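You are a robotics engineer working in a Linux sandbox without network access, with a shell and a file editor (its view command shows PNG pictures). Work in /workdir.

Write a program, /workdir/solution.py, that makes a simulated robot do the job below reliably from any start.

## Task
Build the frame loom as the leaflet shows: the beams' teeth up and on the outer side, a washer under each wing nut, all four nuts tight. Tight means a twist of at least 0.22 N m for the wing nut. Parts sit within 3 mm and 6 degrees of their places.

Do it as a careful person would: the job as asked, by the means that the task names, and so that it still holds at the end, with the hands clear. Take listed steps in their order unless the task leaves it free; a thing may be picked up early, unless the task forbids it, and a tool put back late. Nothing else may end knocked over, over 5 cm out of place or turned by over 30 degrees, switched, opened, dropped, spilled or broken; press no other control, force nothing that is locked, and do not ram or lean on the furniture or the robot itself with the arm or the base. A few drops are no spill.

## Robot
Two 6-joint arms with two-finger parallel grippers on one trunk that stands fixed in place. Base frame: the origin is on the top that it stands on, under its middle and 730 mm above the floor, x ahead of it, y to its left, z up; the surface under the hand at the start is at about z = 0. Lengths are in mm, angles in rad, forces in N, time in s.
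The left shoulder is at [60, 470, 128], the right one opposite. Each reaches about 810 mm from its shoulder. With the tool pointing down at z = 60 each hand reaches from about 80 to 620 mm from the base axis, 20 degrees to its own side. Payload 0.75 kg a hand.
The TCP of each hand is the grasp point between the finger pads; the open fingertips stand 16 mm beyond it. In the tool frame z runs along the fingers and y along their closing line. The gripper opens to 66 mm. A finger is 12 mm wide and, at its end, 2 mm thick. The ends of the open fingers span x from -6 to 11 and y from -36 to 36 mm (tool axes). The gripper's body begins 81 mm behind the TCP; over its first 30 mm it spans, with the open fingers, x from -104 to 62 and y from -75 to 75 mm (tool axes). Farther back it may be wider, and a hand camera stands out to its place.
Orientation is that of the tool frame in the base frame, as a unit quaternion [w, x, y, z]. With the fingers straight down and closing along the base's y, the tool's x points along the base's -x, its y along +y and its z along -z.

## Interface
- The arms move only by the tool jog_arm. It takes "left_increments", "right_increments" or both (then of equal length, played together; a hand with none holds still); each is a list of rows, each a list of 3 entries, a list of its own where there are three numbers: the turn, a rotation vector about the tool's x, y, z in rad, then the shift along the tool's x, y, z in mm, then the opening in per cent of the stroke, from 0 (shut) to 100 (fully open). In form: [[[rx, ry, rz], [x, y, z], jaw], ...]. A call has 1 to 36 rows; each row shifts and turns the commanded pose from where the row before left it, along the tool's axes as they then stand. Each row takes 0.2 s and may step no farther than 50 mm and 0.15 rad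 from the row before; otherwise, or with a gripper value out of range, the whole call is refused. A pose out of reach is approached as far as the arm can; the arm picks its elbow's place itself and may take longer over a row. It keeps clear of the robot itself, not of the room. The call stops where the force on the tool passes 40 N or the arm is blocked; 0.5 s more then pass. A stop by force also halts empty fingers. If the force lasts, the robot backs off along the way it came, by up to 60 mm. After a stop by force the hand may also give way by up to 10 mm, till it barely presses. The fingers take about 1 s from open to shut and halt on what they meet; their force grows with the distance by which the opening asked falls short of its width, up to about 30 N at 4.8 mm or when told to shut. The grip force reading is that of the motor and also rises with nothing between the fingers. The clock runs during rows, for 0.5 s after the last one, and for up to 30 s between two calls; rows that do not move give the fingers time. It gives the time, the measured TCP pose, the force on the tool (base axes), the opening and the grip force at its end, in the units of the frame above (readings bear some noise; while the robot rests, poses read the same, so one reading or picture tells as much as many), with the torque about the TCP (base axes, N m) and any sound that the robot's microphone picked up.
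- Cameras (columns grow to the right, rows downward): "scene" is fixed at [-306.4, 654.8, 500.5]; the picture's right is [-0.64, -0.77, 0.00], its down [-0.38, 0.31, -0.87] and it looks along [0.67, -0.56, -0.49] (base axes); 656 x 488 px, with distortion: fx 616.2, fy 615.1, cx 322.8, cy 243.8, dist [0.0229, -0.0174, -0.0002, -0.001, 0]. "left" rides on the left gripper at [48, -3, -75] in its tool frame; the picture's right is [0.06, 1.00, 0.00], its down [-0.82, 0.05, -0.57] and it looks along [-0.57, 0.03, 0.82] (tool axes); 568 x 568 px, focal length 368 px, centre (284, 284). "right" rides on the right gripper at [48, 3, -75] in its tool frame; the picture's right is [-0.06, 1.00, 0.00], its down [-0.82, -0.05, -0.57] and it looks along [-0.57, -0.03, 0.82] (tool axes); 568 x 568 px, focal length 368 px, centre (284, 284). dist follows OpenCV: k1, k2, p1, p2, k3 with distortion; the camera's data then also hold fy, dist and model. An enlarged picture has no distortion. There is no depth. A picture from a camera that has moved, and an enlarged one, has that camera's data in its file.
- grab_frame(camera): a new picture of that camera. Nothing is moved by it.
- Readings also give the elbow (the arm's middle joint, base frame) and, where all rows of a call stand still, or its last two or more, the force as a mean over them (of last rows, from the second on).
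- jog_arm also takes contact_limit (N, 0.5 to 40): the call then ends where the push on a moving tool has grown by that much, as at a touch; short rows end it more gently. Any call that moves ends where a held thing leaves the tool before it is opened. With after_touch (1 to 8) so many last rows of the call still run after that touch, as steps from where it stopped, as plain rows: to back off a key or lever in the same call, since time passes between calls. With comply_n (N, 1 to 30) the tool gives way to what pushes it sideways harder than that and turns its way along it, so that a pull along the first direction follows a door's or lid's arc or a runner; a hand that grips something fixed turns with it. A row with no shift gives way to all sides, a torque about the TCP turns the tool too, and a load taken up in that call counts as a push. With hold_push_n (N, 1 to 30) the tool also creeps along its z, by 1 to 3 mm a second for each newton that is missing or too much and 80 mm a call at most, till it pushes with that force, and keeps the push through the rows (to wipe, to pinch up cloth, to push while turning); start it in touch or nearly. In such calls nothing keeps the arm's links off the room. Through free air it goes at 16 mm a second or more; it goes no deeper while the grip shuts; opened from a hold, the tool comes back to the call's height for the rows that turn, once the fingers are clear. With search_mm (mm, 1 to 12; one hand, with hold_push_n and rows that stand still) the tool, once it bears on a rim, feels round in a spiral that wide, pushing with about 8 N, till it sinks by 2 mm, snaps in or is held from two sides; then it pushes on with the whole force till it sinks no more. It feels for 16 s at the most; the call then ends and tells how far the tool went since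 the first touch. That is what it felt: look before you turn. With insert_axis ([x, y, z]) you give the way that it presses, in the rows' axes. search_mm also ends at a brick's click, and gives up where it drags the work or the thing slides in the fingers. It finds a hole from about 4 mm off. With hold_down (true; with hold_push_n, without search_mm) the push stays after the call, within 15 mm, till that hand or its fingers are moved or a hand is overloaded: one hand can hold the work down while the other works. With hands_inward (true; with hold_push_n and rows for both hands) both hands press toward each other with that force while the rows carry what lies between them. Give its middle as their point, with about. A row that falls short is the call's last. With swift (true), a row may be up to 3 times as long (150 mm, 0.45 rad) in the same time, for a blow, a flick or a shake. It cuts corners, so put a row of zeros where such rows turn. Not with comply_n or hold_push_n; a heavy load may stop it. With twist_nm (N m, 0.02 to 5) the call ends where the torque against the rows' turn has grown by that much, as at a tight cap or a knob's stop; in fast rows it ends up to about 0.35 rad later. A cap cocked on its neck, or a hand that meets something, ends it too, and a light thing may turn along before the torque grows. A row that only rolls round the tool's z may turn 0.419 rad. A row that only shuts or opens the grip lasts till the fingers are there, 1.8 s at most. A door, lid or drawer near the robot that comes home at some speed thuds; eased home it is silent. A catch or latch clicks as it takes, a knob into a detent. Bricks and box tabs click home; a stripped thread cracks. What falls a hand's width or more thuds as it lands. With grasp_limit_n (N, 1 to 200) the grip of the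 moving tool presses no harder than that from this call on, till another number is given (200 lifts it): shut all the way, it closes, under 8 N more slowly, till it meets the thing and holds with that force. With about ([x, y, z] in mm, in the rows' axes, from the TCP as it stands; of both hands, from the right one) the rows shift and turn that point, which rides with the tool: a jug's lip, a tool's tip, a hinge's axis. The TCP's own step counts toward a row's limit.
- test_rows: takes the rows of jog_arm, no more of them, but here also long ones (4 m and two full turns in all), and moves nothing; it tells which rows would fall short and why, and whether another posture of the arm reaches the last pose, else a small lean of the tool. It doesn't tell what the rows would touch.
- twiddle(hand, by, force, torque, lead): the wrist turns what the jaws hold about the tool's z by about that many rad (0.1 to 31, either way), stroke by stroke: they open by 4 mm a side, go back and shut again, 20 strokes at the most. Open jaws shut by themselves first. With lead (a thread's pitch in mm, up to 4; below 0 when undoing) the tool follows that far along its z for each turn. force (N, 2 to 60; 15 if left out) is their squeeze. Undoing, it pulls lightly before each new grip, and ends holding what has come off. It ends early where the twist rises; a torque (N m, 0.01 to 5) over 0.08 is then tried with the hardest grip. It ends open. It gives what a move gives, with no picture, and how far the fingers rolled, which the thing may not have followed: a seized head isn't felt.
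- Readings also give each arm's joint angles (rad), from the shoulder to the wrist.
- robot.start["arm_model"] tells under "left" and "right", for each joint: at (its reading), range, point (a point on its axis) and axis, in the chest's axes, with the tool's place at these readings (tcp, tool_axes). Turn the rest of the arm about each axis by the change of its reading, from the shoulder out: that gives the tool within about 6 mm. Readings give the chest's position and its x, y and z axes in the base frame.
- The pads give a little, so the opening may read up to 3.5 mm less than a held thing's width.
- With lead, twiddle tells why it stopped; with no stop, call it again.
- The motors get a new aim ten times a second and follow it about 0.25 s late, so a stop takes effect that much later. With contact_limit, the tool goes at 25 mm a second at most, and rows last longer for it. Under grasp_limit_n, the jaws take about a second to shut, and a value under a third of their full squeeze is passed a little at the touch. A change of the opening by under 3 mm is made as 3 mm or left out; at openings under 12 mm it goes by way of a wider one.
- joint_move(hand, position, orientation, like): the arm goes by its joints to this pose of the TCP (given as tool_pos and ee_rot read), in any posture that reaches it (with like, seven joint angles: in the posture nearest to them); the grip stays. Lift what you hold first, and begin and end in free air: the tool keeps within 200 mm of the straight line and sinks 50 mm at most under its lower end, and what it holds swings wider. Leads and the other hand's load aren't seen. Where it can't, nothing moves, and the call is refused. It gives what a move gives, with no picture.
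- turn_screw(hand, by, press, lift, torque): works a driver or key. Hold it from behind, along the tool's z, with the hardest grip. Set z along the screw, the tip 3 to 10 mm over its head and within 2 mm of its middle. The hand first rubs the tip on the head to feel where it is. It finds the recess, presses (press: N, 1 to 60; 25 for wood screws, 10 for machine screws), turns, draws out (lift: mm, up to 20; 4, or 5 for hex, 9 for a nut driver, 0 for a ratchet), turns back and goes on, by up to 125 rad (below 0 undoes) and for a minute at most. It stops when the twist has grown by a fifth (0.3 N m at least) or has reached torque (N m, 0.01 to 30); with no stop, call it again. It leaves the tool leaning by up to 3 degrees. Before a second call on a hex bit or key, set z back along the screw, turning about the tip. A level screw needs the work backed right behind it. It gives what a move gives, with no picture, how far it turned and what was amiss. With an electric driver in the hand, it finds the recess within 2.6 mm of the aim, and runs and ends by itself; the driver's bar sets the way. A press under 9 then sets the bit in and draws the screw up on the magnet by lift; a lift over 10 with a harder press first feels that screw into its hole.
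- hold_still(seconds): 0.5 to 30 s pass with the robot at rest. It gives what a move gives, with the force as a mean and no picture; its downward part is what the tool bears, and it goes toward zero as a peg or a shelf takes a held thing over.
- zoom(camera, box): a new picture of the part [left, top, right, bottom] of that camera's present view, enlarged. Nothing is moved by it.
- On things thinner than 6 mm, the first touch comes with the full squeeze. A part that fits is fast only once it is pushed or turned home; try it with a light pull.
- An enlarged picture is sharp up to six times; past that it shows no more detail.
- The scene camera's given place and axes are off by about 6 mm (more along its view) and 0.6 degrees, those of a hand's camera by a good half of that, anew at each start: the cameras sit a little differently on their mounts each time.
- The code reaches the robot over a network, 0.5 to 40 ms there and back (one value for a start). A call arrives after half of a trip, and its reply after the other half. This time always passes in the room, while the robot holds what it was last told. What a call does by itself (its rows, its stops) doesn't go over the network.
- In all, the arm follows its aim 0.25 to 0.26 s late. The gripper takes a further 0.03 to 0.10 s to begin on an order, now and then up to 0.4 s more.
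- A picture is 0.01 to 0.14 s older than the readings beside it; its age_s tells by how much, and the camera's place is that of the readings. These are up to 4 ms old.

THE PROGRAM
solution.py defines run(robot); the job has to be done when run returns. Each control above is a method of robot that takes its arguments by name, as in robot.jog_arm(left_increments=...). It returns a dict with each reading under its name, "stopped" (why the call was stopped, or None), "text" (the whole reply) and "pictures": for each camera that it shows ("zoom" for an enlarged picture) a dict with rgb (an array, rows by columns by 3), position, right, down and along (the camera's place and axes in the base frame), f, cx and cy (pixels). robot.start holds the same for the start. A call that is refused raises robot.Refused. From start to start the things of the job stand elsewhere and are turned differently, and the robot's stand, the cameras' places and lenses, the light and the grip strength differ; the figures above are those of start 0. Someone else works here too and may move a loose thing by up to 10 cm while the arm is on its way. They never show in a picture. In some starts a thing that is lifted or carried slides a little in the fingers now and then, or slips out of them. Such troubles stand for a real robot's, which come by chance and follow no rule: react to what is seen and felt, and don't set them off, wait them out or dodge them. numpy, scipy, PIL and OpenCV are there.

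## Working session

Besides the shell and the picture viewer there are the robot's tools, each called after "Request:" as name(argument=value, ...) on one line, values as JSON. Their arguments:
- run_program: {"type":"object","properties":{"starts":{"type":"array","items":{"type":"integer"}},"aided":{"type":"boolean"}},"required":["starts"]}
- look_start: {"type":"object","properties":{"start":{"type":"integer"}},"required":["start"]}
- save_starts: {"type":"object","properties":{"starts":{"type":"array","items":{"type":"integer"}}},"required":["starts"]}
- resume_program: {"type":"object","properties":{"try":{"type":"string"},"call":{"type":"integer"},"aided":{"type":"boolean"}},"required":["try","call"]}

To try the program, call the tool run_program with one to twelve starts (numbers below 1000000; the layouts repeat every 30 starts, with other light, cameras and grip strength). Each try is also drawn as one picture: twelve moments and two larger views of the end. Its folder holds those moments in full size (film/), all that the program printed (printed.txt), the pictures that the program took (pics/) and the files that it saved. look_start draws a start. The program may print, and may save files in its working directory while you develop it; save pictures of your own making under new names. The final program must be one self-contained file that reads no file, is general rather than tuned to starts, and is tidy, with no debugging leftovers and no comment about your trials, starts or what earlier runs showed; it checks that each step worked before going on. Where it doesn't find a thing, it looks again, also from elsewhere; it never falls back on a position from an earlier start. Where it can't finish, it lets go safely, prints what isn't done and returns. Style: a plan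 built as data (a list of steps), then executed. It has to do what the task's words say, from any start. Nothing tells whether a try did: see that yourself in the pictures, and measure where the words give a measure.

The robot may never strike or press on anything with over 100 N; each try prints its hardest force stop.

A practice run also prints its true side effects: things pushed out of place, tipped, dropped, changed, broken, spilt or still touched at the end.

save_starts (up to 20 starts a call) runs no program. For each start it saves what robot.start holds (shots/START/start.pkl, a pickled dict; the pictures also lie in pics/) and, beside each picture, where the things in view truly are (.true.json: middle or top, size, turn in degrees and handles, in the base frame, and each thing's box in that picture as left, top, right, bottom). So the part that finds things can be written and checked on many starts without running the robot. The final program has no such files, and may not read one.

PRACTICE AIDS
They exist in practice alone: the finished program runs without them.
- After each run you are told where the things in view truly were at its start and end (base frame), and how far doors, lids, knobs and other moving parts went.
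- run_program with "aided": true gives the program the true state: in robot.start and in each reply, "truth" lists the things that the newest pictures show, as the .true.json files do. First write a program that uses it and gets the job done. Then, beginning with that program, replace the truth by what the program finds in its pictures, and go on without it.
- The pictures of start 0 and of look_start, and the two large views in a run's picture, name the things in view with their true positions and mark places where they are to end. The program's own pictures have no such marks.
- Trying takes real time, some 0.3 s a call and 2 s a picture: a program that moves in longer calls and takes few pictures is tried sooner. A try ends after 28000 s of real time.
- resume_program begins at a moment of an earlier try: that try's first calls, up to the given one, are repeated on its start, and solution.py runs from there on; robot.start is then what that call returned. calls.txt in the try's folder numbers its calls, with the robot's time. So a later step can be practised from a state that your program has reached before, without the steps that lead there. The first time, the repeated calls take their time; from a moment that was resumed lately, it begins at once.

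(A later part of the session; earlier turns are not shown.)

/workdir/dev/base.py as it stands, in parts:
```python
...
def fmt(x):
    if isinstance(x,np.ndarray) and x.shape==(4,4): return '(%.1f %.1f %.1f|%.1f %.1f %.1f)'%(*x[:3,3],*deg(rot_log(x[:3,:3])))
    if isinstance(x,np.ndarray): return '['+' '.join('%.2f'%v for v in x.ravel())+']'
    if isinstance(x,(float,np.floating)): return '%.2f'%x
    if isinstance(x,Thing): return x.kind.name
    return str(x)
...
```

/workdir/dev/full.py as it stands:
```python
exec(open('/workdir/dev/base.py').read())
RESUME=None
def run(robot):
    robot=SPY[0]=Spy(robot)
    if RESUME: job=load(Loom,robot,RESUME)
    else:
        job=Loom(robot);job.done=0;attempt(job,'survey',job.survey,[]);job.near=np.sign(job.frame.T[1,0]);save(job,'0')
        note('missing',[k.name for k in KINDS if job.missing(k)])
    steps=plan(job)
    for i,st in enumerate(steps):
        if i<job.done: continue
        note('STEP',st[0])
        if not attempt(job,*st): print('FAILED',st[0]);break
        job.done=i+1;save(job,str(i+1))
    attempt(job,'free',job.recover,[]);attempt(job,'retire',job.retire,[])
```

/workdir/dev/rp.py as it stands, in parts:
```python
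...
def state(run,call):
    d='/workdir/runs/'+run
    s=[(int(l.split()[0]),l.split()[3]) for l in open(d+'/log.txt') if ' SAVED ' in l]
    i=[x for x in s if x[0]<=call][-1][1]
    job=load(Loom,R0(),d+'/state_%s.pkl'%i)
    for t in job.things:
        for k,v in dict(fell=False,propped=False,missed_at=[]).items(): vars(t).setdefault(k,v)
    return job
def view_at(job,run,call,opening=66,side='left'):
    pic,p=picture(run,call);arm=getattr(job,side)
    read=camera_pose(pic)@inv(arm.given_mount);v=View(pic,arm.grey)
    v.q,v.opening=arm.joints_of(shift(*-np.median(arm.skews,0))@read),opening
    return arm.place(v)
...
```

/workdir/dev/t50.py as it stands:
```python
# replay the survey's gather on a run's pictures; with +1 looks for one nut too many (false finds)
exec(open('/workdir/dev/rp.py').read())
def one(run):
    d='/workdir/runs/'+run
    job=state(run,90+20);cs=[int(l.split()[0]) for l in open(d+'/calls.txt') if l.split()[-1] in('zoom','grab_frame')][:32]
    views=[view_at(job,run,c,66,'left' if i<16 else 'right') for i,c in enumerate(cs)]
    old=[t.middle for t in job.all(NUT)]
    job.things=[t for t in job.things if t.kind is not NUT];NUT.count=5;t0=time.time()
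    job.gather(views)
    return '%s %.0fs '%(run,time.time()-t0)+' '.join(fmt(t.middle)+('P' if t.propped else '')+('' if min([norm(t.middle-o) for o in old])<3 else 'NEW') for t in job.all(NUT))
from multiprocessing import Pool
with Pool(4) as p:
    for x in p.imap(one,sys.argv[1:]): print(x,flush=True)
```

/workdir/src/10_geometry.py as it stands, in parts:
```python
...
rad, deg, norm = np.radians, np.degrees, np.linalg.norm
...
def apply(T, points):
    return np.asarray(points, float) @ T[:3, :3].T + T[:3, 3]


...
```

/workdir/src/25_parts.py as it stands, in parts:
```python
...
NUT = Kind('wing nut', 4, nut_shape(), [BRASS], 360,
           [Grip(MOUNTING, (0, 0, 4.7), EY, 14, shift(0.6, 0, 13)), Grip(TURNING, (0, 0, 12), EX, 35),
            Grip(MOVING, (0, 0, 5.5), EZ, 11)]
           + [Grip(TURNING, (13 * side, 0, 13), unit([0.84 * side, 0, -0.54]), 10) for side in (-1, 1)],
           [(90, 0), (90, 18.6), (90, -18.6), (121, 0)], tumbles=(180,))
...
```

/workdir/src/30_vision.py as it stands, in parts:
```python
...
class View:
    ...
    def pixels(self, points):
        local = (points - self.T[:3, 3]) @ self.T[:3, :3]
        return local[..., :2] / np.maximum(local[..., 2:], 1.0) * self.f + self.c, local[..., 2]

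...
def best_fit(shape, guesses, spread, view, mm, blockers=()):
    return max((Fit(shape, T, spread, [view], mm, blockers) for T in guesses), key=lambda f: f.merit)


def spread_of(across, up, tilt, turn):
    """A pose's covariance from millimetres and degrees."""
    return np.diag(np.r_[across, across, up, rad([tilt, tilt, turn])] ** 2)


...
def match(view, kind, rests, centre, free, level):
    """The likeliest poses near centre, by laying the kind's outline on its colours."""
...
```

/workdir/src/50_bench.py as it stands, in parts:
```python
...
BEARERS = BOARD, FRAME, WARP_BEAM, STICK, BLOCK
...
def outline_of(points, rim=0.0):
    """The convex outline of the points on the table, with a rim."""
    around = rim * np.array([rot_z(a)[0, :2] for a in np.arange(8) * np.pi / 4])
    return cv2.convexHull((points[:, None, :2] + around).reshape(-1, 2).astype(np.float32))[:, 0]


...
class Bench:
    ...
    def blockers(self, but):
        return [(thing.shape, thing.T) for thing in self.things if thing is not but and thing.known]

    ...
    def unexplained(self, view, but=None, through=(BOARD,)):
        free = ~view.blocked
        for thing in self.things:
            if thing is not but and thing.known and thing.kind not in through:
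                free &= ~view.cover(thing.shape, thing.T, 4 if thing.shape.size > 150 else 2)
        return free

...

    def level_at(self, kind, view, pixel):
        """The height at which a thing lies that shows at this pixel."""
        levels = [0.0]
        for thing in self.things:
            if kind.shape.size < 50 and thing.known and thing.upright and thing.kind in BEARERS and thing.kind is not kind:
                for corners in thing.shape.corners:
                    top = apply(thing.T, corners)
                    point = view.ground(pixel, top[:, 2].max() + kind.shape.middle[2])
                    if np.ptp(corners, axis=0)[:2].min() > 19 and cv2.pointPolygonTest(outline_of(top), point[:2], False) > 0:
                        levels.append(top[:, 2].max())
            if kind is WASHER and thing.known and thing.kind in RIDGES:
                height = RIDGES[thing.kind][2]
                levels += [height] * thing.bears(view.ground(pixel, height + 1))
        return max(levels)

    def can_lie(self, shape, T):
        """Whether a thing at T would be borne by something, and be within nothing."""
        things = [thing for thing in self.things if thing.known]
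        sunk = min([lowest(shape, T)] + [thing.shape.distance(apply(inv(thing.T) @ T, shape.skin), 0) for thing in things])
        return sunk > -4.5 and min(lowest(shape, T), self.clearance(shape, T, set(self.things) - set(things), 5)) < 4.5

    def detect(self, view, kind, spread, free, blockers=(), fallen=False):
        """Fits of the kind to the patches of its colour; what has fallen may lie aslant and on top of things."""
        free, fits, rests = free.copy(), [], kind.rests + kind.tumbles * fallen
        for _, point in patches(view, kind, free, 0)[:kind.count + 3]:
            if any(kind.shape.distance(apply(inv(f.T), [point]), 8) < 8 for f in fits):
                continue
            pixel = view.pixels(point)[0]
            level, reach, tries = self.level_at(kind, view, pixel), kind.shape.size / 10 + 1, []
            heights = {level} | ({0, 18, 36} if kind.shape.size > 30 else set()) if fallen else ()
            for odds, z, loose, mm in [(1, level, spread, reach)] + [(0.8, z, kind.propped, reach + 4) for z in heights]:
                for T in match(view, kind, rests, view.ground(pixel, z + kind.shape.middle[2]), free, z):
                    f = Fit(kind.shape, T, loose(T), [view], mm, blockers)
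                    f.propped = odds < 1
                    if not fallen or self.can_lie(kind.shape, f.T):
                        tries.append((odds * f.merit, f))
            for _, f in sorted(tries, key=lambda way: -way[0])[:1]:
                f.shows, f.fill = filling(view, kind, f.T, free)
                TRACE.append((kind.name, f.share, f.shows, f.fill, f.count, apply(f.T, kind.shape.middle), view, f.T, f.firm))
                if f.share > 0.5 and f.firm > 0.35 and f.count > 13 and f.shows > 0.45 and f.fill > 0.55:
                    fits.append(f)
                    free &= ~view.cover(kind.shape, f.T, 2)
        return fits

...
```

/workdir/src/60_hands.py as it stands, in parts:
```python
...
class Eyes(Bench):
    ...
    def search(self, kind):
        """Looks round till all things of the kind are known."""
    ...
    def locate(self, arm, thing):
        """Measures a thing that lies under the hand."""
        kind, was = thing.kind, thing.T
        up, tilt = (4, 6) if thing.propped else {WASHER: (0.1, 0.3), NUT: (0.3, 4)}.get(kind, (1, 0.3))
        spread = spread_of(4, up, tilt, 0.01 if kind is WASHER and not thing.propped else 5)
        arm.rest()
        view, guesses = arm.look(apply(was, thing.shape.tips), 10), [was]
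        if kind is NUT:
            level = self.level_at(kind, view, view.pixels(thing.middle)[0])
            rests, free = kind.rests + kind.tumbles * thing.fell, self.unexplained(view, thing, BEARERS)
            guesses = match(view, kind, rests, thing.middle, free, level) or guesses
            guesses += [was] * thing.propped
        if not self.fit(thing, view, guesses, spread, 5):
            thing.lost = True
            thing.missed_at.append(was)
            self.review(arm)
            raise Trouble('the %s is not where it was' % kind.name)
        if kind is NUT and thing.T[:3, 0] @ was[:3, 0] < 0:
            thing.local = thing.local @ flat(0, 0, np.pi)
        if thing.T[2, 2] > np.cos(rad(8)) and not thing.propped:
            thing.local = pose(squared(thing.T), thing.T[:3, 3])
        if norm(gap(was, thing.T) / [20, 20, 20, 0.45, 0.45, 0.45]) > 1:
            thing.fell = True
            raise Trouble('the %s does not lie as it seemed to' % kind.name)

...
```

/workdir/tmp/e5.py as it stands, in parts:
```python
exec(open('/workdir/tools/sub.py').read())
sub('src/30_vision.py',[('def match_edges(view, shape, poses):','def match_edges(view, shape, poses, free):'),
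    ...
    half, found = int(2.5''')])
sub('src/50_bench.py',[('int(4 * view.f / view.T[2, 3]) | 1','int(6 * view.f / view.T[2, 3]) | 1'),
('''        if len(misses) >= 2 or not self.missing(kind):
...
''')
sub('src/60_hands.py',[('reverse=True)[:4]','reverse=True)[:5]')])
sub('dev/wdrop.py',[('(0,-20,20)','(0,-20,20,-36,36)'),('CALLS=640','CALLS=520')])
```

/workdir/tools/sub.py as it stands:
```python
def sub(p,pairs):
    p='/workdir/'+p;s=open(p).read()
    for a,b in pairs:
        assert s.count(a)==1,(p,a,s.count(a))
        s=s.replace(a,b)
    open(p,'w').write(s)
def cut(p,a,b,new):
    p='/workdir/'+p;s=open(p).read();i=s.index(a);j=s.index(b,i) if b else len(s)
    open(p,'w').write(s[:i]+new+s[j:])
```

```bash
cd /workdir && cat > tmp/e.py <<'E'
exec(open('/workdir/tools/sub.py').read())
sub('src/50_bench.py',[
('''    def level_at(self, kind, view, pixel):
        """The height at which a thing lies that shows at this pixel."""
''','''    def level_at(self, kind, view, pixel, rim=0.0):
        """The height at which a thing lies that shows at this pixel, if the tops under it reach farther by rim."""
'''),
('''cv2.pointPolygonTest(outline_of(top), point[:2], False) > 0:''','''cv2.pointPolygonTest(outline_of(top), point[:2], True) > -rim:'''),
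('''    def can_lie(self, shape, T):''','''    def levels_at(self, kind, view, pixel):
        """The likely heights: a nut at the brink of a thing may lie on it or beside it."""
        return {self.level_at(kind, view, pixel, rim) for rim in ((-8, 8) if kind is NUT else (0,))}

    def can_lie(self, shape, T):'''),
('''            level, reach, tries = self.level_at(kind, view, pixel), kind.shape.size / 10 + 1, []
            heights = {level} | ({0, 18, 36} if kind.shape.size > 30 else set()) if fallen else ()
            for odds, z, loose, mm in [(1, level, spread, reach)] + [(0.8, z, kind.propped, reach + 4) for z in heights]:
''','''            levels, reach, tries = self.levels_at(kind, view, pixel), kind.shape.size / 10 + 1, []
            heights = levels | ({0, 18, 36} if kind.shape.size > 30 else set()) if fallen else ()
            ways = [(1, z, spread, reach) for z in levels] + [(0.8, z, kind.propped, reach + 4) for z in heights]
            for odds, z, loose, mm in ways:
'''),
])
sub('src/60_hands.py',[
('''            level = self.level_at(kind, view, view.pixels(thing.middle)[0])
''','''            levels = self.levels_at(kind, view, view.pixels(thing.middle)[0])
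'''),
('''            guesses = match(view, kind, rests, thing.middle, free, level) or guesses
''','''            guesses = [T for z in levels for T in match(view, kind, rests, thing.middle, free, z)] or guesses
'''),
])
E
python3 tmp/e.py
cat > dev/t51.py <<'E'
# replay the first locate of each nut: old level rule against both levels
exec(open('/workdir/dev/rp.py').read())
def one(run):
    out=[];L=open('/workdir/runs/'+run+'/log.txt').read().split('\n')
    for i,l in enumerate(L):
        w=l.split()
        if len(w)>5 and w[2] in('STAND','MOVE') and w[3]=='wing':
            f=next((m for m in L[i:i+4] if ' fit wing nut' in m),None)
            if not f: continue
            call=int(f.split()[0]);job=state(run,call);v=view_at(job,run,call,40,w[5]);p=np.array(list(map(float,re.search(r'\[(.*?)\]',l).group(1).split())))
            t=min(job.loose(NUT),key=lambda t:norm(t.middle-p))
            if norm(t.middle-p)>25: continue
            px=v.pixels(t.middle)[0];lv=job.levels_at(NUT,v,px)
            if len(lv)<2 and max(lv)==job.level_at(NUT,v,px): continue
            free=job.unexplained(v,t,BEARERS);s='%s %d old %.0f'%(run,call,job.level_at(NUT,v,px))
            for z in lv:
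                g=match(v,NUT,NUT.rests,t.middle,free,z)
                if g:
                    F=best_fit(NUT.shape,g,spread_of(4,.3,4,5),v,5,job.blockers(t));s+=' | z%.0f merit %.0f share %.2f %s'%(z,F.merit,F.share,fmt(apply(F.T,NUT.shape.middle)))
            out.append(s)
    return '\n'.join(out)
from multiprocessing import Pool
with Pool(2) as p:
    for x in p.imap(one,sys.argv[1:]):
        if x: print(x,flush=True)
E
timeout 560 python3 dev/t51.py $(ls runs | grep -E "^(044|045|046|051)_")
```

```text
044_start58 733 old 0 | z0 merit 112 share 0.77 [309.47 -180.66 6.06] | z8 merit 29 share 0.49 [310.34 -182.21 15.54]
044_start59 456 old 0 | z0 merit 169 share 0.87 [222.21 57.35 7.09] | z37 merit 0 share 0.14 [233.83 68.22 44.68]
044_start64 781 old 8 | z0 merit 29 share 0.63 [383.79 -195.88 8.08] | z8 merit 65 share 0.69 [376.19 -194.31 14.43]
044_start64 787 old 8 | z0 merit 58 share 0.79 [377.88 -194.96 6.47] | z8 merit 128 share 0.81 [376.31 -193.70 14.66]
044_start68 671 old 8 | z0 merit 54 share 0.65 [398.00 -208.28 7.18] | z8 merit 152 share 0.87 [399.38 -207.53 14.46]
044_start68 677 old 8 | z0 merit 13 share 0.44 [402.06 -199.23 6.69] | z8 merit 169 share 0.87 [399.05 -206.66 14.26]
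044_start68 685 old 8 | z0 merit 57 share 0.65 [399.31 -206.04 8.66] | z8 merit 92 share 0.71 [398.82 -207.24 14.31]
045_start69 140 old 0 | z0 merit 161 share 0.84 [269.55 94.48 5.66] | z9 merit 17 share 0.40 [269.84 96.50 13.46]
045_start71 751 old 8 | z0 merit 13 share 0.47 [478.13 -171.28 6.11] | z8 merit 151 share 0.84 [481.77 -182.34 14.69]
045_start72 835 old 0 | z0 merit 161 share 0.87 [523.70 -159.08 6.88] | z8 merit 58 share 0.61 [518.20 -158.95 13.99]
045_start75 863 old 8 | z0 merit 221 share 0.90 [477.10 -126.06 8.43] | z8 merit 31 share 0.46 [469.71 -122.85 16.70]
045_start75 869 old 0 | z0 merit 173 share 0.88 [476.92 -125.91 8.98] | z8 merit 82 share 0.67 [476.37 -123.18 16.55]
045_start76 883 old 0 | z0 merit 238 share 0.95 [318.41 -56.62 8.78] | z8 merit 105 share 0.72 [319.20 -57.15 16.37]
045_start76 890 old 0 | z0 merit 165 share 0.86 [318.33 -56.07 8.99] | z8 merit 79 share 0.66 [320.59 -57.62 16.53]
045_start79 766 old 0 | z0 merit 96 share 0.72 [333.24 -79.78 6.43] | z8 merit 34 share 0.50 [334.42 -79.99 15.11]
045_start80 718 old 8 | z0 merit 25 share 0.60 [439.30 -173.84 7.83] | z8 merit 187 share 0.88 [431.13 -175.69 14.53]
045_start80 732 old 8 | z0 merit 5 share 0.32 [436.13 -163.96 6.85] | z8 merit 187 share 0.90 [436.77 -164.51 14.28]
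051_start94 992 old 8 | z0 merit 16 share 0.52 [384.01 -196.88 7.07] | z8 merit 79 share 0.70 [375.95 -194.35 14.64]
051_start94 998 old 8 | z0 merit 52 share 0.75 [376.19 -195.18 6.97] | z8 merit 122 share 0.80 [375.72 -194.06 14.67]
051_start98 612 old 0 | z0 merit 22 share 0.54 [404.79 -195.23 6.53] | z8 merit 179 share 0.90 [403.33 -205.42 14.11]
051_start98 618 old 0 | z0 merit 23 share 0.57 [406.29 -196.60 6.09] | z8 merit 167 share 0.87 [403.21 -205.77 13.94]
```

```bash
cd /workdir && sed -i 's/NUT.count=5/NUT.count=int(os.environ.get("N",5))/; s/Pool(4)/Pool(2)/' dev/t50.py && N=4 timeout 550 python3 dev/t50.py 045_start73 045_start78 045_start75 045_start76 045_start79 045_start69 044_start59 051_start98 051_start94 045_start80; python3 dev/t51.py 045_start78 045_start73
```

```text
045_start73 3s [194.68 -60.57 6.81] [151.89 -17.40 7.26] [532.81 -189.24 8.92] [281.88 -236.05 6.89]
045_start78 3s [196.98 89.94 7.08] [572.73 -205.88 7.03] [528.91 -278.64 7.23] [448.97 -292.76 6.83]
045_start75 2s [153.34 -146.68 6.86] [278.80 -152.34 7.17] [465.21 -130.42 7.01] [401.39 -112.67 15.20]
045_start76 3s [314.22 -70.84 7.16] [208.70 -157.29 7.08] [92.61 -88.17 6.91] [127.44 -122.02 7.45]
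045_start79 3s [333.93 -83.20 6.14] [195.72 -49.55 6.89] [353.26 -226.32 14.95]NEW [228.05 -250.96 7.04]
045_start69 1s [199.13 -87.59 6.64] [269.09 94.64 5.80] [537.30 -186.90 7.19] [397.35 -198.57 15.03]NEW
044_start59 2s [222.08 57.36 7.01] [233.02 -16.86 6.81] [576.85 -174.05 6.66] [442.66 -279.96 6.75]
051_start98 4s [402.89 -206.30 15.28] [557.40 -186.97 6.90] [297.39 -191.36 6.68] [491.21 -243.12 7.13]
051_start94 2s [210.96 5.19 6.84] [231.55 -55.17 6.19] [372.60 -201.21 15.38] [252.28 -200.26 6.96]
045_start80 2s [231.10 -109.84 6.72] [189.96 -144.86 7.10] [433.11 -181.20 14.86] [187.35 -232.59 7.12]
```

```bash
cd /workdir && cat > tmp/e.py <<'E'
exec(open('/workdir/tools/sub.py').read())
sub('src/50_bench.py',[
('''    def levels_at(self, kind, view, pixel):
        """The likely heights: a nut at the brink of a thing may lie on it or beside it."""
        return {self.level_at(kind, view, pixel, rim) for rim in ((-8, 8) if kind is NUT else (0,))}

''',''),
('''            levels, reach, tries = self.levels_at(kind, view, pixel), kind.shape.size / 10 + 1, []
            heights = levels | ({0, 18, 36} if kind.shape.size > 30 else set()) if fallen else ()
            ways = [(1, z, spread, reach) for z in levels] + [(0.8, z, kind.propped, reach + 4) for z in heights]
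            for odds, z, loose, mm in ways:
''','''            level, reach, tries = self.level_at(kind, view, pixel), kind.shape.size / 10 + 1, []
            heights = {level} | ({0, 18, 36} if kind.shape.size > 30 else set()) if fallen else ()
            for odds, z, loose, mm in [(1, level, spread, reach)] + [(0.8, z, kind.propped, reach + 4) for z in heights]:
'''),
])
sub('src/60_hands.py',[
('''            levels = self.levels_at(kind, view, view.pixels(thing.middle)[0])
''','''            levels = {self.level_at(kind, view, view.pixels(thing.middle)[0], rim) for rim in (-20, 0, 20)}
'''),
])
sub('dev/t51.py',[("lv=job.levels_at(NUT,v,px)","lv={job.level_at(NUT,v,px,r) for r in (-20,0,20)}")])
E
python3 tmp/e.py; timeout 560 python3 dev/t51.py $(ls runs | grep -E "^(044|045|046|051)_")
```

```text
044_start58 472 old 0 | z0 merit 42 share 0.60 [311.49 -181.23 5.15] | z8 merit 9 share 0.31 [302.89 -180.16 13.63]
044_start58 733 old 0 | z0 merit 112 share 0.77 [309.47 -180.66 6.06] | z8 merit 29 share 0.49 [310.34 -182.21 15.54]
044_start59 456 old 0 | z0 merit 169 share 0.87 [222.21 57.35 7.09] | z37 merit 0 share 0.14 [233.83 68.22 44.68]
044_start64 781 old 8 | z0 merit 29 share 0.63 [383.79 -195.88 8.08] | z8 merit 65 share 0.69 [376.19 -194.31 14.43]
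044_start64 787 old 8 | z0 merit 58 share 0.79 [377.88 -194.96 6.47] | z8 merit 128 share 0.81 [376.31 -193.70 14.66]
044_start68 671 old 8 | z0 merit 54 share 0.65 [398.00 -208.28 7.18] | z8 merit 152 share 0.87 [399.38 -207.53 14.46]
044_start68 677 old 8 | z0 merit 13 share 0.44 [402.06 -199.23 6.69] | z8 merit 169 share 0.87 [399.05 -206.66 14.26]
044_start68 685 old 8 | z0 merit 57 share 0.65 [399.31 -206.04 8.66] | z8 merit 92 share 0.71 [398.82 -207.24 14.31]
045_start69 140 old 0 | z0 merit 161 share 0.84 [269.55 94.48 5.66] | z9 merit 17 share 0.40 [269.84 96.50 13.46]
045_start71 445 old 0 | z0 merit 205 share 0.92 [369.73 -80.79 6.61] | z8 merit 30 share 0.47 [372.46 -90.22 14.48]
045_start71 751 old 8 | z0 merit 13 share 0.47 [478.13 -171.28 6.11] | z8 merit 151 share 0.84 [481.77 -182.34 14.69]
045_start72 835 old 0 | z0 merit 161 share 0.87 [523.70 -159.08 6.88] | z8 merit 58 share 0.61 [518.20 -158.95 13.99]
045_start72 849 old 0 | z0 merit 106 share 0.80 [522.93 -158.63 6.50] | z8 merit 23 share 0.47 [523.63 -158.39 15.26]
045_start72 855 old 0 | z0 merit 107 share 0.74 [523.50 -158.19 6.54] | z8 merit 21 share 0.45 [523.80 -162.59 14.23]
045_start75 863 old 8 | z0 merit 221 share 0.90 [477.10 -126.06 8.43] | z8 merit 31 share 0.46 [469.71 -122.85 16.70]
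045_start75 869 old 0 | z0 merit 173 share 0.88 [476.92 -125.91 8.98] | z8 merit 82 share 0.67 [476.37 -123.18 16.55]
045_start76 883 old 0 | z0 merit 238 share 0.95 [318.41 -56.62 8.78] | z8 merit 105 share 0.72 [319.20 -57.15 16.37]
045_start76 890 old 0 | z0 merit 165 share 0.86 [318.33 -56.07 8.99] | z8 merit 79 share 0.66 [320.59 -57.62 16.53]
045_start78 451 old 0 | z0 merit 15 share 0.39 [212.15 88.39 6.49] | z9 merit 79 share 0.68 [200.87 89.08 15.80]
045_start78 461 old 0 | z0 merit 43 share 0.58 [201.71 87.62 6.33] | z9 merit 157 share 0.86 [199.61 88.77 15.93]
045_start79 766 old 0 | z0 merit 96 share 0.72 [333.24 -79.78 6.43] | z8 merit 34 share 0.50 [334.42 -79.99 15.11]
045_start79 772 old 0 | z0 merit 186 share 0.92 [334.00 -80.56 6.33] | z8 merit 78 share 0.68 [332.26 -78.52 12.87]
045_start79 929 old 0 | z0 merit 120 share 0.78 [352.94 -234.58 6.73] | z8 merit 26 share 0.48 [352.05 -235.96 15.71]
045_start80 718 old 8 | z0 merit 25 share 0.60 [439.30 -173.84 7.83] | z8 merit 187 share 0.88 [431.13 -175.69 14.53]
045_start80 732 old 8 | z0 merit 5 share 0.32 [436.13 -163.96 6.85] | z8 merit 187 share 0.90 [436.77 -164.51 14.28]
051_start88 561 old 0 | z0 merit 97 share 0.73 [311.54 -180.47 5.99] | z8 merit 24 share 0.43 [302.67 -179.33 14.17]
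051_start89 450 old 0 | z0 merit 183 share 0.88 [221.94 56.85 7.30] | z36 merit 0 share 0.15 [237.22 69.98 44.05]
051_start94 992 old 8 | z0 merit 16 share 0.52 [384.01 -196.88 7.07] | z8 merit 79 share 0.70 [375.95 -194.35 14.64]
051_start94 998 old 8 | z0 merit 52 share 0.75 [376.19 -195.18 6.97] | z8 merit 122 share 0.80 [375.72 -194.06 14.67]
051_start97 447 old 0 | z0 merit 214 share 0.91 [315.04 -85.13 6.64] | z8 merit 35 share 0.48 [319.73 -79.32 14.54]
051_start98 612 old 0 | z0 merit 22 share 0.54 [404.79 -195.23 6.53] | z8 merit 179 share 0.90 [403.33 -205.42 14.11]
051_start98 618 old 0 | z0 merit 23 share 0.57 [406.29 -196.60 6.09] | z8 merit 167 share 0.87 [403.21 -205.77 13.94]
051_start98 977 old 0 | z0 merit 87 share 0.71 [489.41 -244.59 6.38] | z8 merit 15 share 0.40 [487.10 -245.00 15.95]
```

```bash
cd /workdir && cp dev/full.py solution.py
```

```text
(no output)
```

Request:
run_program(starts=[108,103,133,138,163,168,99,135])

```text
start 108: the program ran to its end; ended at 1663 s after 1233 calls; force stops 0; side effects: none; picture: runs/053_start108/film.png
truly, at the start (base frame, mm): loom frame middle [397.0, 94.0, 23.0], turned -98.0 degrees; warp beam middle [343.0, 337.0, 12.0], turned -97.0 degrees; warp beam middle [490.0, 398.0, 12.0], turned 179.0 degrees; washer middle [277.0, -125.0, 17.0], turned 84.0 degrees; washer middle [321.0, -130.0, 17.0], turned 84.0 degrees; washer middle [365.0, -134.0, 17.0], turned 84.0 degrees; washer middle [409.0, -139.0, 17.0], turned 84.0 degrees; heddle block middle [163.0, -25.0, 20.0], turned -22.0 degrees; heddle block middle [228.0, 25.0, 20.0], turned -176.0 degrees; heddle bar middle [313.0, 472.0, 12.0], turned 75.0 degrees; lease stick middle [205.0, 189.0, 5.0], turned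 -4.0 degrees; wing nut middle [571.0, -198.0, 7.0], turned -62.0 degrees; wing nut middle [197.0, 93.0, 16.0], turned -140.0 degrees; wing nut middle [447.0, -288.0, 7.0], turned -35.0 degrees; wing nut middle [529.0, -274.0, 7.0], turned -29.0 degrees; parts board middle [340.0, -164.0, 8.0], turned -96.0 degrees
truly, at the end (base frame, mm): loom frame middle [358.0, 251.0, 23.0], turned -91.0 degrees; warp beam middle [359.0, 381.0, 31.0], turned 89.0 degrees; warp beam middle [357.0, 122.0, 31.0], turned -91.0 degrees; washer middle [442.0, 121.0, 37.0], turned 156.0 degrees; washer middle [272.0, 122.0, 37.0], turned 152.0 degrees; washer middle [444.0, 380.0, 37.0], turned -30.0 degrees; washer middle [275.0, 381.0, 37.0], turned 6.0 degrees; heddle block middle [443.0, 225.0, 40.0], turned -91.0 degrees; heddle block middle [273.0, 227.0, 40.0], turned 89.0 degrees; heddle bar middle [357.0, 227.0, 52.0], turned 89.0 degrees; lease stick middle [359.0, 312.0, 25.0], turned 89.0 degrees; wing nut middle [444.0, 380.0, 47.0], turned 64.0 degrees; wing nut middle [274.0, 382.0, 47.0], turned 143.0 degrees; wing nut middle [272.0, 122.0, 47.0], turned 32.0 degrees; wing nut middle [442.0, 120.0, 46.0], turned -123.0 degrees; kit box left lid wing middle [260.0, -546.0, 2.0], turned to 0.0 degrees (shut 90.0, open 0.0)
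truly, parts that move: kit box lid flap turns from 90 (shut) to 0 (open) degrees: 0 at the start, 0 to 0 on the way, 0 at the end; kit box left lid wing turns from 90 (shut) to 0 (open) degrees: 0 at the start, 0 to 0 on the way, 0 at the end; kit box lid turns from 90 (shut) to 0 (open) degrees: 0 at the start, 0 to 0 on the way, 0 at the end
wing nut 2: stopped in row 2 (left hand): the held thing left the tool; the commanded pose is now the measured one

start 103: the program ran to its end; ended at 1951 s after 1487 calls; force stops 0; side effects: none; picture: runs/053_start103/film.png
truly, at the start (base frame, mm): loom frame middle [363.0, 79.0, 23.0], turned -88.0 degrees; warp beam middle [330.0, 305.0, 12.0], turned 79.0 degrees; warp beam middle [390.0, 371.0, 12.0], turned -90.0 degrees; washer middle [344.0, -128.0, 17.0], turned 90.0 degrees; washer middle [388.0, -128.0, 17.0], turned 90.0 degrees; washer middle [432.0, -128.0, 17.0], turned 90.0 degrees; washer middle [476.0, -128.0, 17.0], turned 90.0 degrees; heddle block middle [257.0, -172.0, 20.0], turned -163.0 degrees; heddle block middle [328.0, -315.0, 20.0], turned -93.0 degrees; heddle bar middle [384.0, 431.0, 12.0], turned -94.0 degrees; lease stick middle [186.0, 86.0, 5.0], turned -19.0 degrees; wing nut middle [160.0, -10.0, 16.0], turned -92.0 degrees; wing nut middle [289.0, -238.0, 7.0], turned -35.0 degrees; wing nut middle [199.0, -59.0, 7.0], turned 22.0 degrees; wing nut middle [536.0, -183.0, 7.0], turned -18.0 degrees; parts board middle [410.0, -160.0, 8.0], turned -90.0 degrees
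truly, at the end (base frame, mm): loom frame middle [287.0, 173.0, 23.0], turned -103.0 degrees; warp beam middle [317.0, 299.0, 31.0], turned 77.0 degrees; warp beam middle [257.0, 47.0, 31.0], turned -103.0 degrees; washer middle [235.0, 318.0, 37.0], turned -164.0 degrees; washer middle [400.0, 279.0, 37.0], turned 132.0 degrees; washer middle [175.0, 66.0, 37.0], turned -77.0 degrees; washer middle [340.0, 27.0, 37.0], turned -42.0 degrees; heddle block middle [199.0, 168.0, 40.0], turned -103.0 degrees; heddle block middle [365.0, 129.0, 40.0], turned -103.0 degrees; heddle bar middle [280.0, 149.0, 52.0], turned -103.0 degrees; lease stick middle [301.0, 231.0, 25.0], turned -103.0 degrees; wing nut middle [400.0, 279.0, 46.0], turned -134.0 degrees; wing nut middle [175.0, 66.0, 46.0], turned -164.0 degrees; wing nut middle [235.0, 319.0, 46.0], turned -46.0 degrees; wing nut middle [340.0, 26.0, 47.0], turned 24.0 degrees; kit box left lid wing middle [259.0, -546.0, 2.0], turned to 0.0 degrees (shut 90.0, open 0.0)
truly, parts that move: kit box lid flap turns from 90 (shut) to 0 (open) degrees: 0 at the start, 0 to 0 on the way, 0 at the end; kit box left lid wing turns from 90 (shut) to 0 (open) degrees: 0 at the start, 0 to 0 on the way, 0 at the end; kit box lid turns from 90 (shut) to 0 (open) degrees: 0 at the start, 0 to 0 on the way, 0 at the end
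frame within reach: the wing nut does not lie as it seemed to
wing nut 2: the wing nut is not where it was
wing nut 2: the fingers missed the wing nut
wing nut 2: the wing nut is not where it was
wing nut 2: the wing nut does not lie as it seemed to
wing nut 3: the fingers missed the wing nut
wing nut 3: the wing nut is not where it was
wing nut 3: stopped in row 2 (left hand): the held thing left the tool; the commanded pose is now the measured one
wing nut 4: the wing nut does not lie as it seemed to
heddle block 2: stopped in row 8 (right hand): the held thing left the tool; the commanded pose is now the measured one
heddle bar: stopped in row 3 (left hand): the held thing left the tool; the commanded pose is now the measured one

start 133: the program ran to its end; ended at 1577 s after 1166 calls; force stops 0; side effects: none; picture: runs/053_start133/film.png
truly, at the start (base frame, mm): loom frame middle [363.0, 79.0, 23.0], turned -88.0 degrees; warp beam middle [330.0, 305.0, 12.0], turned 80.0 degrees; warp beam middle [390.0, 371.0, 12.0], turned -90.0 degrees; washer middle [344.0, -128.0, 17.0], turned 90.0 degrees; washer middle [388.0, -128.0, 17.0], turned 90.0 degrees; washer middle [432.0, -128.0, 17.0], turned 90.0 degrees; washer middle [476.0, -128.0, 17.0], turned 90.0 degrees; heddle block middle [257.0, -172.0, 20.0], turned -163.0 degrees; heddle block middle [328.0, -315.0, 20.0], turned -93.0 degrees; heddle bar middle [384.0, 431.0, 12.0], turned -94.0 degrees; lease stick middle [186.0, 86.0, 5.0], turned -19.0 degrees; wing nut middle [160.0, -10.0, 16.0], turned -92.0 degrees; wing nut middle [289.0, -238.0, 7.0], turned -35.0 degrees; wing nut middle [199.0, -59.0, 7.0], turned 22.0 degrees; wing nut middle [536.0, -183.0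, 7.0], turned -18.0 degrees; parts board middle [410.0, -160.0, 8.0], turned -90.0 degrees
truly, at the end (base frame, mm): loom frame middle [295.0, 172.0, 23.0], turned -102.0 degrees; warp beam middle [321.0, 300.0, 31.0], turned 78.0 degrees; warp beam middle [268.0, 45.0, 31.0], turned -102.0 degrees; washer middle [185.0, 62.0, 37.0], turned 139.0 degrees; washer middle [405.0, 282.0, 37.0], turned -38.0 degrees; washer middle [239.0, 317.0, 37.0], turned 17.0 degrees; washer middle [351.0, 28.0, 37.0], turned -103.0 degrees; heddle block middle [206.0, 165.0, 40.0], turned -102.0 degrees; heddle block middle [373.0, 130.0, 40.0], turned 78.0 degrees; heddle bar middle [288.0, 148.0, 52.0], turned -102.0 degrees; lease stick middle [307.0, 231.0, 25.0], turned -102.0 degrees; wing nut middle [351.0, 27.0, 46.0], turned -163.0 degrees; wing nut middle [405.0, 282.0, 46.0], turned 48.0 degrees; wing nut middle [238.0, 317.0, 46.0], turned -44.0 degrees; wing nut middle [185.0, 62.0, 47.0], turned 21.0 degrees; kit box left lid wing middle [260.0, -546.0, 2.0], turned to 0.0 degrees (shut 90.0, open 0.0)
truly, parts that move: kit box lid flap turns from 90 (shut) to 0 (open) degrees: 0 at the start, 0 to 0 on the way, 0 at the end; kit box left lid wing turns from 90 (shut) to 0 (open) degrees: 0 at the start, 0 to 0 on the way, 0 at the end; kit box lid turns from 90 (shut) to 0 (open) degrees: 0 at the start, 0 to 0 on the way, 0 at the end
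wing nut 4: the wing nut is not where it was

start 138: the program ran to its end; ended at 1582 s after 1178 calls; force stops 0; side effects: none; picture: runs/053_start138/film.png
truly, at the start (base frame, mm): loom frame middle [397.0, 94.0, 23.0], turned -98.0 degrees; warp beam middle [343.0, 337.0, 12.0], turned -97.0 degrees; warp beam middle [490.0, 398.0, 12.0], turned 179.0 degrees; washer middle [277.0, -125.0, 17.0], turned 84.0 degrees; washer middle [321.0, -130.0, 17.0], turned 84.0 degrees; washer middle [365.0, -134.0, 17.0], turned 84.0 degrees; washer middle [409.0, -139.0, 17.0], turned 84.0 degrees; heddle block middle [163.0, -25.0, 20.0], turned -22.0 degrees; heddle block middle [228.0, 25.0, 20.0], turned -176.0 degrees; heddle bar middle [313.0, 472.0, 12.0], turned 75.0 degrees; lease stick middle [205.0, 189.0, 5.0], turned -4.0 degrees; wing nut middle [571.0, -198.0, 7.0], turned -62.0 degrees; wing nut middle [197.0, 93.0, 16.0], turned -140.0 degrees; wing nut middle [447.0, -288.0, 7.0], turned -35.0 degrees; wing nut middle [529.0, -274.0, 7.0], turned -29.0 degrees; parts board middle [340.0, -164.0, 8.0], turned -96.0 degrees
truly, at the end (base frame, mm): loom frame middle [361.0, 252.0, 23.0], turned -90.0 degrees; warp beam middle [361.0, 382.0, 31.0], turned 90.0 degrees; warp beam middle [359.0, 122.0, 31.0], turned -91.0 degrees; heddle block middle [446.0, 227.0, 40.0], turned -90.0 degrees; heddle block middle [275.0, 227.0, 40.0], turned 90.0 degrees; heddle bar middle [359.0, 227.0, 52.0], turned 90.0 degrees; lease stick middle [361.0, 312.0, 25.0], turned -91.0 degrees; wing nut middle [447.0, 381.0, 46.0], turned 60.0 degrees; wing nut middle [277.0, 382.0, 47.0], turned 153.0 degrees; wing nut middle [275.0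, 122.0, 47.0], turned 31.0 degrees; wing nut middle [445.0, 121.0, 46.0], turned -120.0 degrees; kit box left lid wing middle [260.0, -546.0, 2.0], turned to 0.0 degrees (shut 90.0, open 0.0); kit box lid flap middle [370.0, -458.0, 2.0], turned to 0.0 degrees (shut 90.0, open 0.0); kit box lid middle [370.0, -549.0, 2.0], turned to 0.0 degrees (shut 90.0, open 0.0); kit box left back ear middle [249.0, -646.0, 2.0], turned to 0.0 degrees (shut 90.0, open 0.0); kit box back wall middle [370.0, -645.0, 2.0], turned to -0.0 degrees (shut 90.0, open 0.0)
truly, parts that move: kit box lid flap turns from 90 (shut) to 0 (open) degrees: 0 at the start, 0 to 0 on the way, 0 at the end; kit box left lid wing turns from 90 (shut) to 0 (open) degrees: 0 at the start, 0 to 0 on the way, 0 at the end; kit box lid turns from 90 (shut) to 0 (open) degrees: 0 at the start, 0 to 0 on the way, 0 at the end; kit box left back ear turns from 90 (shut) to 0 (open) degrees: 0 at the start, 0 to 0 on the way, 0 at the end; kit box back wall turns from 90 (shut) to 0 (open) degrees: -0 at the start, -0 to -0 on the way, -0 at the end
wing nut 1: the wing nut does not lie as it seemed to
lease stick: the lease stick is not where it was

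start 163: the program ran to its end; ended at 1843 s after 1364 calls; force stops 0; side effects: none; picture: runs/053_start163/film.png
truly, at the start (base frame, mm): loom frame middle [363.0, 79.0, 23.0], turned -88.0 degrees; warp beam middle [330.0, 305.0, 12.0], turned 79.0 degrees; warp beam middle [390.0, 371.0, 12.0], turned -90.0 degrees; washer middle [344.0, -128.0, 17.0], turned 90.0 degrees; washer middle [388.0, -128.0, 17.0], turned 90.0 degrees; washer middle [432.0, -128.0, 17.0], turned 90.0 degrees; washer middle [476.0, -128.0, 17.0], turned 90.0 degrees; heddle block middle [257.0, -172.0, 20.0], turned -163.0 degrees; heddle block middle [328.0, -315.0, 20.0], turned -93.0 degrees; heddle bar middle [384.0, 431.0, 12.0], turned -94.0 degrees; lease stick middle [186.0, 86.0, 5.0], turned -19.0 degrees; wing nut middle [160.0, -10.0, 16.0], turned -92.0 degrees; wing nut middle [289.0, -238.0, 7.0], turned -35.0 degrees; wing nut middle [199.0, -59.0, 7.0], turned 22.0 degrees; wing nut middle [536.0, -183.0, 7.0], turned -18.0 degrees; parts board middle [410.0, -160.0, 8.0], turned -90.0 degrees
truly, at the end (base frame, mm): loom frame middle [303.0, 180.0, 23.0], turned -102.0 degrees; warp beam middle [331.0, 307.0, 31.0], turned 78.0 degrees; warp beam middle [275.0, 54.0, 31.0], turned -102.0 degrees; washer middle [193.0, 72.0, 37.0], turned -64.0 degrees; washer middle [358.0, 35.0, 37.0], turned 53.0 degrees; heddle block middle [215.0, 174.0, 40.0], turned -102.0 degrees; heddle block middle [381.0, 137.0, 40.0], turned 78.0 degrees; heddle bar middle [298.0, 155.0, 52.0], turned -103.0 degrees; lease stick middle [316.0, 239.0, 25.0], turned -102.0 degrees; wing nut middle [248.0, 326.0, 46.0], turned -58.0 degrees; wing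 nut middle [414.0, 289.0, 47.0], turned 49.0 degrees; wing nut middle [358.0, 35.0, 47.0], turned -154.0 degrees; wing nut middle [192.0, 72.0, 47.0], turned 19.0 degrees; kit box left lid wing middle [259.0, -546.0, 2.0], turned to 0.0 degrees (shut 90.0, open 0.0); kit box lid flap middle [370.0, -458.0, 2.0], turned to 0.0 degrees (shut 90.0, open 0.0); kit box lid middle [370.0, -549.0, 2.0], turned to 0.0 degrees (shut 90.0, open 0.0)
truly, parts that move: kit box lid flap turns from 90 (shut) to 0 (open) degrees: 0 at the start, 0 to 0 on the way, 0 at the end; kit box left lid wing turns from 90 (shut) to 0 (open) degrees: 0 at the start, 0 to 0 on the way, 0 at the end; kit box lid turns from 90 (shut) to 0 (open) degrees: 0 at the start, 0 to 0 on the way, 0 at the end
wing nut 1: the wing nut is not where it was
heddle block 2: stopped in row 5 (right hand): the held thing left the tool; the commanded pose is now the measured one
heddle block 2: stopped in row 1 (right hand): the held thing left the tool; the commanded pose is now the measured one

start 168: the program ran to its end; ended at 1569 s after 1146 calls; force stops 0; side effects: none; picture: runs/053_start168/film.png
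truly, at the start (base frame, mm): loom frame middle [397.0, 94.0, 23.0], turned -98.0 degrees; warp beam middle [343.0, 337.0, 12.0], turned -97.0 degrees; warp beam middle [490.0, 397.0, 12.0], turned 179.0 degrees; washer middle [277.0, -125.0, 17.0], turned 84.0 degrees; washer middle [321.0, -130.0, 17.0], turned 84.0 degrees; washer middle [365.0, -135.0, 17.0], turned 84.0 degrees; washer middle [409.0, -139.0, 17.0], turned 84.0 degrees; heddle block middle [163.0, -26.0, 20.0], turned -22.0 degrees; heddle block middle [228.0, 25.0, 20.0], turned -176.0 degrees; heddle bar middle [313.0, 472.0, 12.0], turned 75.0 degrees; lease stick middle [205.0, 189.0, 5.0], turned -4.0 degrees; wing nut middle [571.0, -198.0, 7.0], turned -62.0 degrees; wing nut middle [197.0, 93.0, 16.0], turned -140.0 degrees; wing nut middle [447.0, -288.0, 7.0], turned -35.0 degrees; wing nut middle [529.0, -274.0, 7.0], turned -30.0 degrees; parts board middle [339.0, -164.0, 8.0], turned -96.0 degrees
truly, at the end (base frame, mm): loom frame middle [361.0, 262.0, 23.0], turned -90.0 degrees; warp beam middle [360.0, 392.0, 31.0], turned 91.0 degrees; warp beam middle [362.0, 132.0, 31.0], turned -90.0 degrees; washer middle [446.0, 133.0, 37.0], turned 180.0 degrees; heddle block middle [446.0, 237.0, 40.0], turned -90.0 degrees; heddle block middle [276.0, 236.0, 40.0], turned 90.0 degrees; heddle bar middle [361.0, 236.0, 52.0], turned 90.0 degrees; lease stick middle [360.0, 322.0, 25.0], turned 90.0 degrees; wing nut middle [445.0, 392.0, 46.0], turned -124.0 degrees; wing nut middle [275.0, 392.0, 46.0], turned -31.0 degrees; wing nut middle [276.0, 132.0, 47.0], turned 39.0 degrees; wing nut middle [446.0, 132.0, 47.0], turned -118.0 degrees; kit box left lid wing middle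 [259.0, -546.0, 2.0], turned to 0.0 degrees (shut 90.0, open 0.0); kit box lid flap middle [370.0, -458.0, 2.0], turned to 0.0 degrees (shut 90.0, open 0.0); kit box lid middle [370.0, -549.0, 2.0], turned to 0.0 degrees (shut 90.0, open 0.0); kit box left back ear middle [249.0, -646.0, 2.0], turned to 0.0 degrees (shut 90.0, open 0.0)
truly, parts that move: kit box left lid wing turns from 90 (shut) to 0 (open) degrees: 0 at the start, 0 to 0 on the way, 0 at the end; kit box lid flap turns from 90 (shut) to 0 (open) degrees: 0 at the start, 0 to 0 on the way, 0 at the end; kit box lid turns from 90 (shut) to 0 (open) degrees: 0 at the start, 0 to 0 on the way, 0 at the end; kit box left back ear turns from 90 (shut) to 0 (open) degrees: 0 at the start, 0 to 0 on the way, 0 at the end
wing nut 2: the wing nut does not lie as it seemed to

start 99: the program ran to its end; ended at 1559 s after 1158 calls; force stops 0; side effects: none; picture: runs/053_start99/film.png
truly, at the start (base frame, mm): loom frame middle [404.0, 103.0, 23.0], turned -93.0 degrees; warp beam middle [379.0, 294.0, 12.0], turned -92.0 degrees; warp beam middle [406.0, 374.0, 12.0], turned -88.0 degrees; washer middle [296.0, -119.0, 17.0], turned 87.0 degrees; washer middle [340.0, -121.0, 17.0], turned 87.0 degrees; washer middle [384.0, -123.0, 17.0], turned 87.0 degrees; washer middle [428.0, -125.0, 17.0], turned 87.0 degrees; heddle block middle [166.0, 201.0, 20.0], turned 33.0 degrees; heddle block middle [193.0, 37.0, 20.0], turned -93.0 degrees; heddle bar middle [392.0, 486.0, 12.0], turned -96.0 degrees; lease stick middle [243.0, 199.0, 5.0], turned 2.0 degrees; wing nut middle [264.0, 93.0, 6.0], turned 9.0 degrees; wing nut middle [392.0, -196.0, 15.0], turned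 -69.0 degrees; wing nut middle [194.0, -88.0, 7.0], turned -17.0 degrees; wing nut middle [532.0, -189.0, 7.0], turned -7.0 degrees; parts board middle [361.0, -154.0, 8.0], turned -93.0 degrees
truly, at the end (base frame, mm): loom frame middle [379.0, 263.0, 23.0], turned -95.0 degrees; warp beam middle [391.0, 393.0, 31.0], turned 85.0 degrees; warp beam middle [368.0, 133.0, 31.0], turned -95.0 degrees; washer middle [453.0, 126.0, 37.0], turned -7.0 degrees; washer middle [284.0, 141.0, 37.0], turned -35.0 degrees; washer middle [306.0, 399.0, 37.0], turned -156.0 degrees; heddle block middle [292.0, 245.0, 40.0], turned 85.0 degrees; heddle block middle [462.0, 230.0, 40.0], turned 85.0 degrees; heddle bar middle [376.0, 237.0, 52.0], turned -95.0 degrees; lease stick middle [385.0, 323.0, 25.0], turned 85.0 degrees; wing nut middle [306.0, 400.0, 47.0], turned 176.0 degrees; wing nut middle [283.0, 141.0, 47.0], turned -147.0 degrees; wing nut middle [475.0, 385.0, 46.0], turned 83.0 degrees; wing nut middle [453.0, 126.0, 46.0], turned 55.0 degrees; kit box left lid wing middle [260.0, -546.0, 2.0], turned to 0.0 degrees (shut 90.0, open 0.0); kit box lid flap middle [370.0, -458.0, 2.0], turned to 0.0 degrees (shut 90.0, open 0.0)
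truly, parts that move: kit box lid flap turns from 90 (shut) to 0 (open) degrees: 0 at the start, 0 to 0 on the way, 0 at the end; kit box left lid wing turns from 90 (shut) to 0 (open) degrees: 0 at the start, 0 to 0 on the way, 0 at the end; kit box lid turns from 90 (shut) to 0 (open) degrees: 0 at the start, 0 to 0 on the way, 0 at the end
wing nut 3: the wing nut does not lie as it seemed to
wing nut 3: the wing nut is not where it was
wing nut 4: the wing nut does not lie as it seemed to

start 135: the program ran to its end; ended at 2946 s after 2355 calls; force stops 0; side effects: none; picture: runs/053_start135/film.png
truly, at the start (base frame, mm): loom frame middle [293.0, 152.0, 23.0], turned -84.0 degrees; warp beam middle [337.0, 359.0, 12.0], turned 86.0 degrees; warp beam middle [428.0, 422.0, 12.0], turned -86.0 degrees; washer middle [299.0, -84.0, 17.0], turned 98.0 degrees; washer middle [343.0, -78.0, 17.0], turned 98.0 degrees; washer middle [387.0, -72.0, 17.0], turned 98.0 degrees; washer middle [430.0, -66.0, 17.0], turned 98.0 degrees; heddle block middle [402.0, -230.0, 20.0], turned -152.0 degrees; heddle block middle [131.0, -214.0, 20.0], turned -164.0 degrees; heddle bar middle [406.0, 508.0, 12.0], turned -106.0 degrees; lease stick middle [64.0, 169.0, 5.0], turned 5.0 degrees; wing nut middle [278.0, -152.0, 7.0], turned -110.0 degrees; wing nut middle [463.0, -128.0, 9.0], turned -86.0 degrees; wing nut middle [153.0, -147.0, 7.0], turned 83.0 degrees; wing nut middle [401.0, -115.0, 15.0], turned 108.0 degrees; parts board middle [369.0, -107.0, 8.0], turned -82.0 degrees
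truly, at the end (base frame, mm): loom frame middle [277.0, 162.0, 23.0], turned -77.0 degrees; warp beam middle [247.0, 288.0, 31.0], turned 103.0 degrees; warp beam middle [307.0, 36.0, 31.0], turned -77.0 degrees; washer middle [165.0, 269.0, 37.0], turned -143.0 degrees; washer middle [330.0, 308.0, 37.0], turned 167.0 degrees; washer middle [224.0, 16.0, 37.0], turned -56.0 degrees; washer middle [390.0, 55.0, 37.0], turned 144.0 degrees; heddle block middle [365.0, 157.0, 40.0], turned 103.0 degrees; heddle block middle [200.0, 118.0, 40.0], turned -77.0 degrees; heddle bar middle [283.0, 138.0, 52.0], turned 103.0 degrees; lease stick middle [263.0, 221.0, 25.0], turned 103.0 degrees; wing nut middle [330.0, 308.0, 47.0], turned -14.0 degrees; wing nut middle [389.0, 55.0, 47.0], turned 47.0 degrees; wing nut middle [224.0, 16.0, 47.0], turned -162.0 degrees; wing nut middle [165.0, 269.0, 47.0], turned -47.0 degrees; kit box left lid wing middle [209.0, -496.0, 2.0], turned to 0.0 degrees (shut 90.0, open 0.0)
truly, parts that move: kit box lid turns from 90 (shut) to 0 (open) degrees: 0 at the start, 0 to 0 on the way, 0 at the end; kit box lid flap turns from 90 (shut) to 0 (open) degrees: 0 at the start, 0 to 0 on the way, 0 at the end; kit box back wall turns from 90 (shut) to 0 (open) degrees: -0 at the start, -0 to -0 on the way, -0 at the end; kit box left lid wing turns from 90 (shut) to 0 (open) degrees: 0 at the start, 0 to 0 on the way, 0 at the end
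washer 4: the fingers missed the washer
washer 4: the washer is not where it was
washer 4: the washer is not where it was
washer 4: the washer is not where it was
washer 4: the washer is not where it was
washer 4: the washer is not where it was
washer 4: the washer is not where it was
washer 4: the washer is not where it was
washer 4: the washer is not where it was
washer 4: the washer is not where it was
washer 4: the washer is not where it was
washer 4: there is no room to take the washer
washer 4: the washer is not where it was
washer 4: there is no room to take the washer
washer 4: the fingers missed the washer
wing nut 4: the wing nut does not lie as it seemed to
wing nut 4: stopped in row 2 (right hand): the held thing left the tool; the commanded pose is now the measured one
wing nut 4: the wing nut does not lie as it seemed to
wing nut 4: stopped in row 2 (right hand): the held thing left the tool; the commanded pose is now the measured one
wing nut 4: the wing nut does not lie as it seemed to
wing nut 4: the fingers missed the wing nut on its bolt
```

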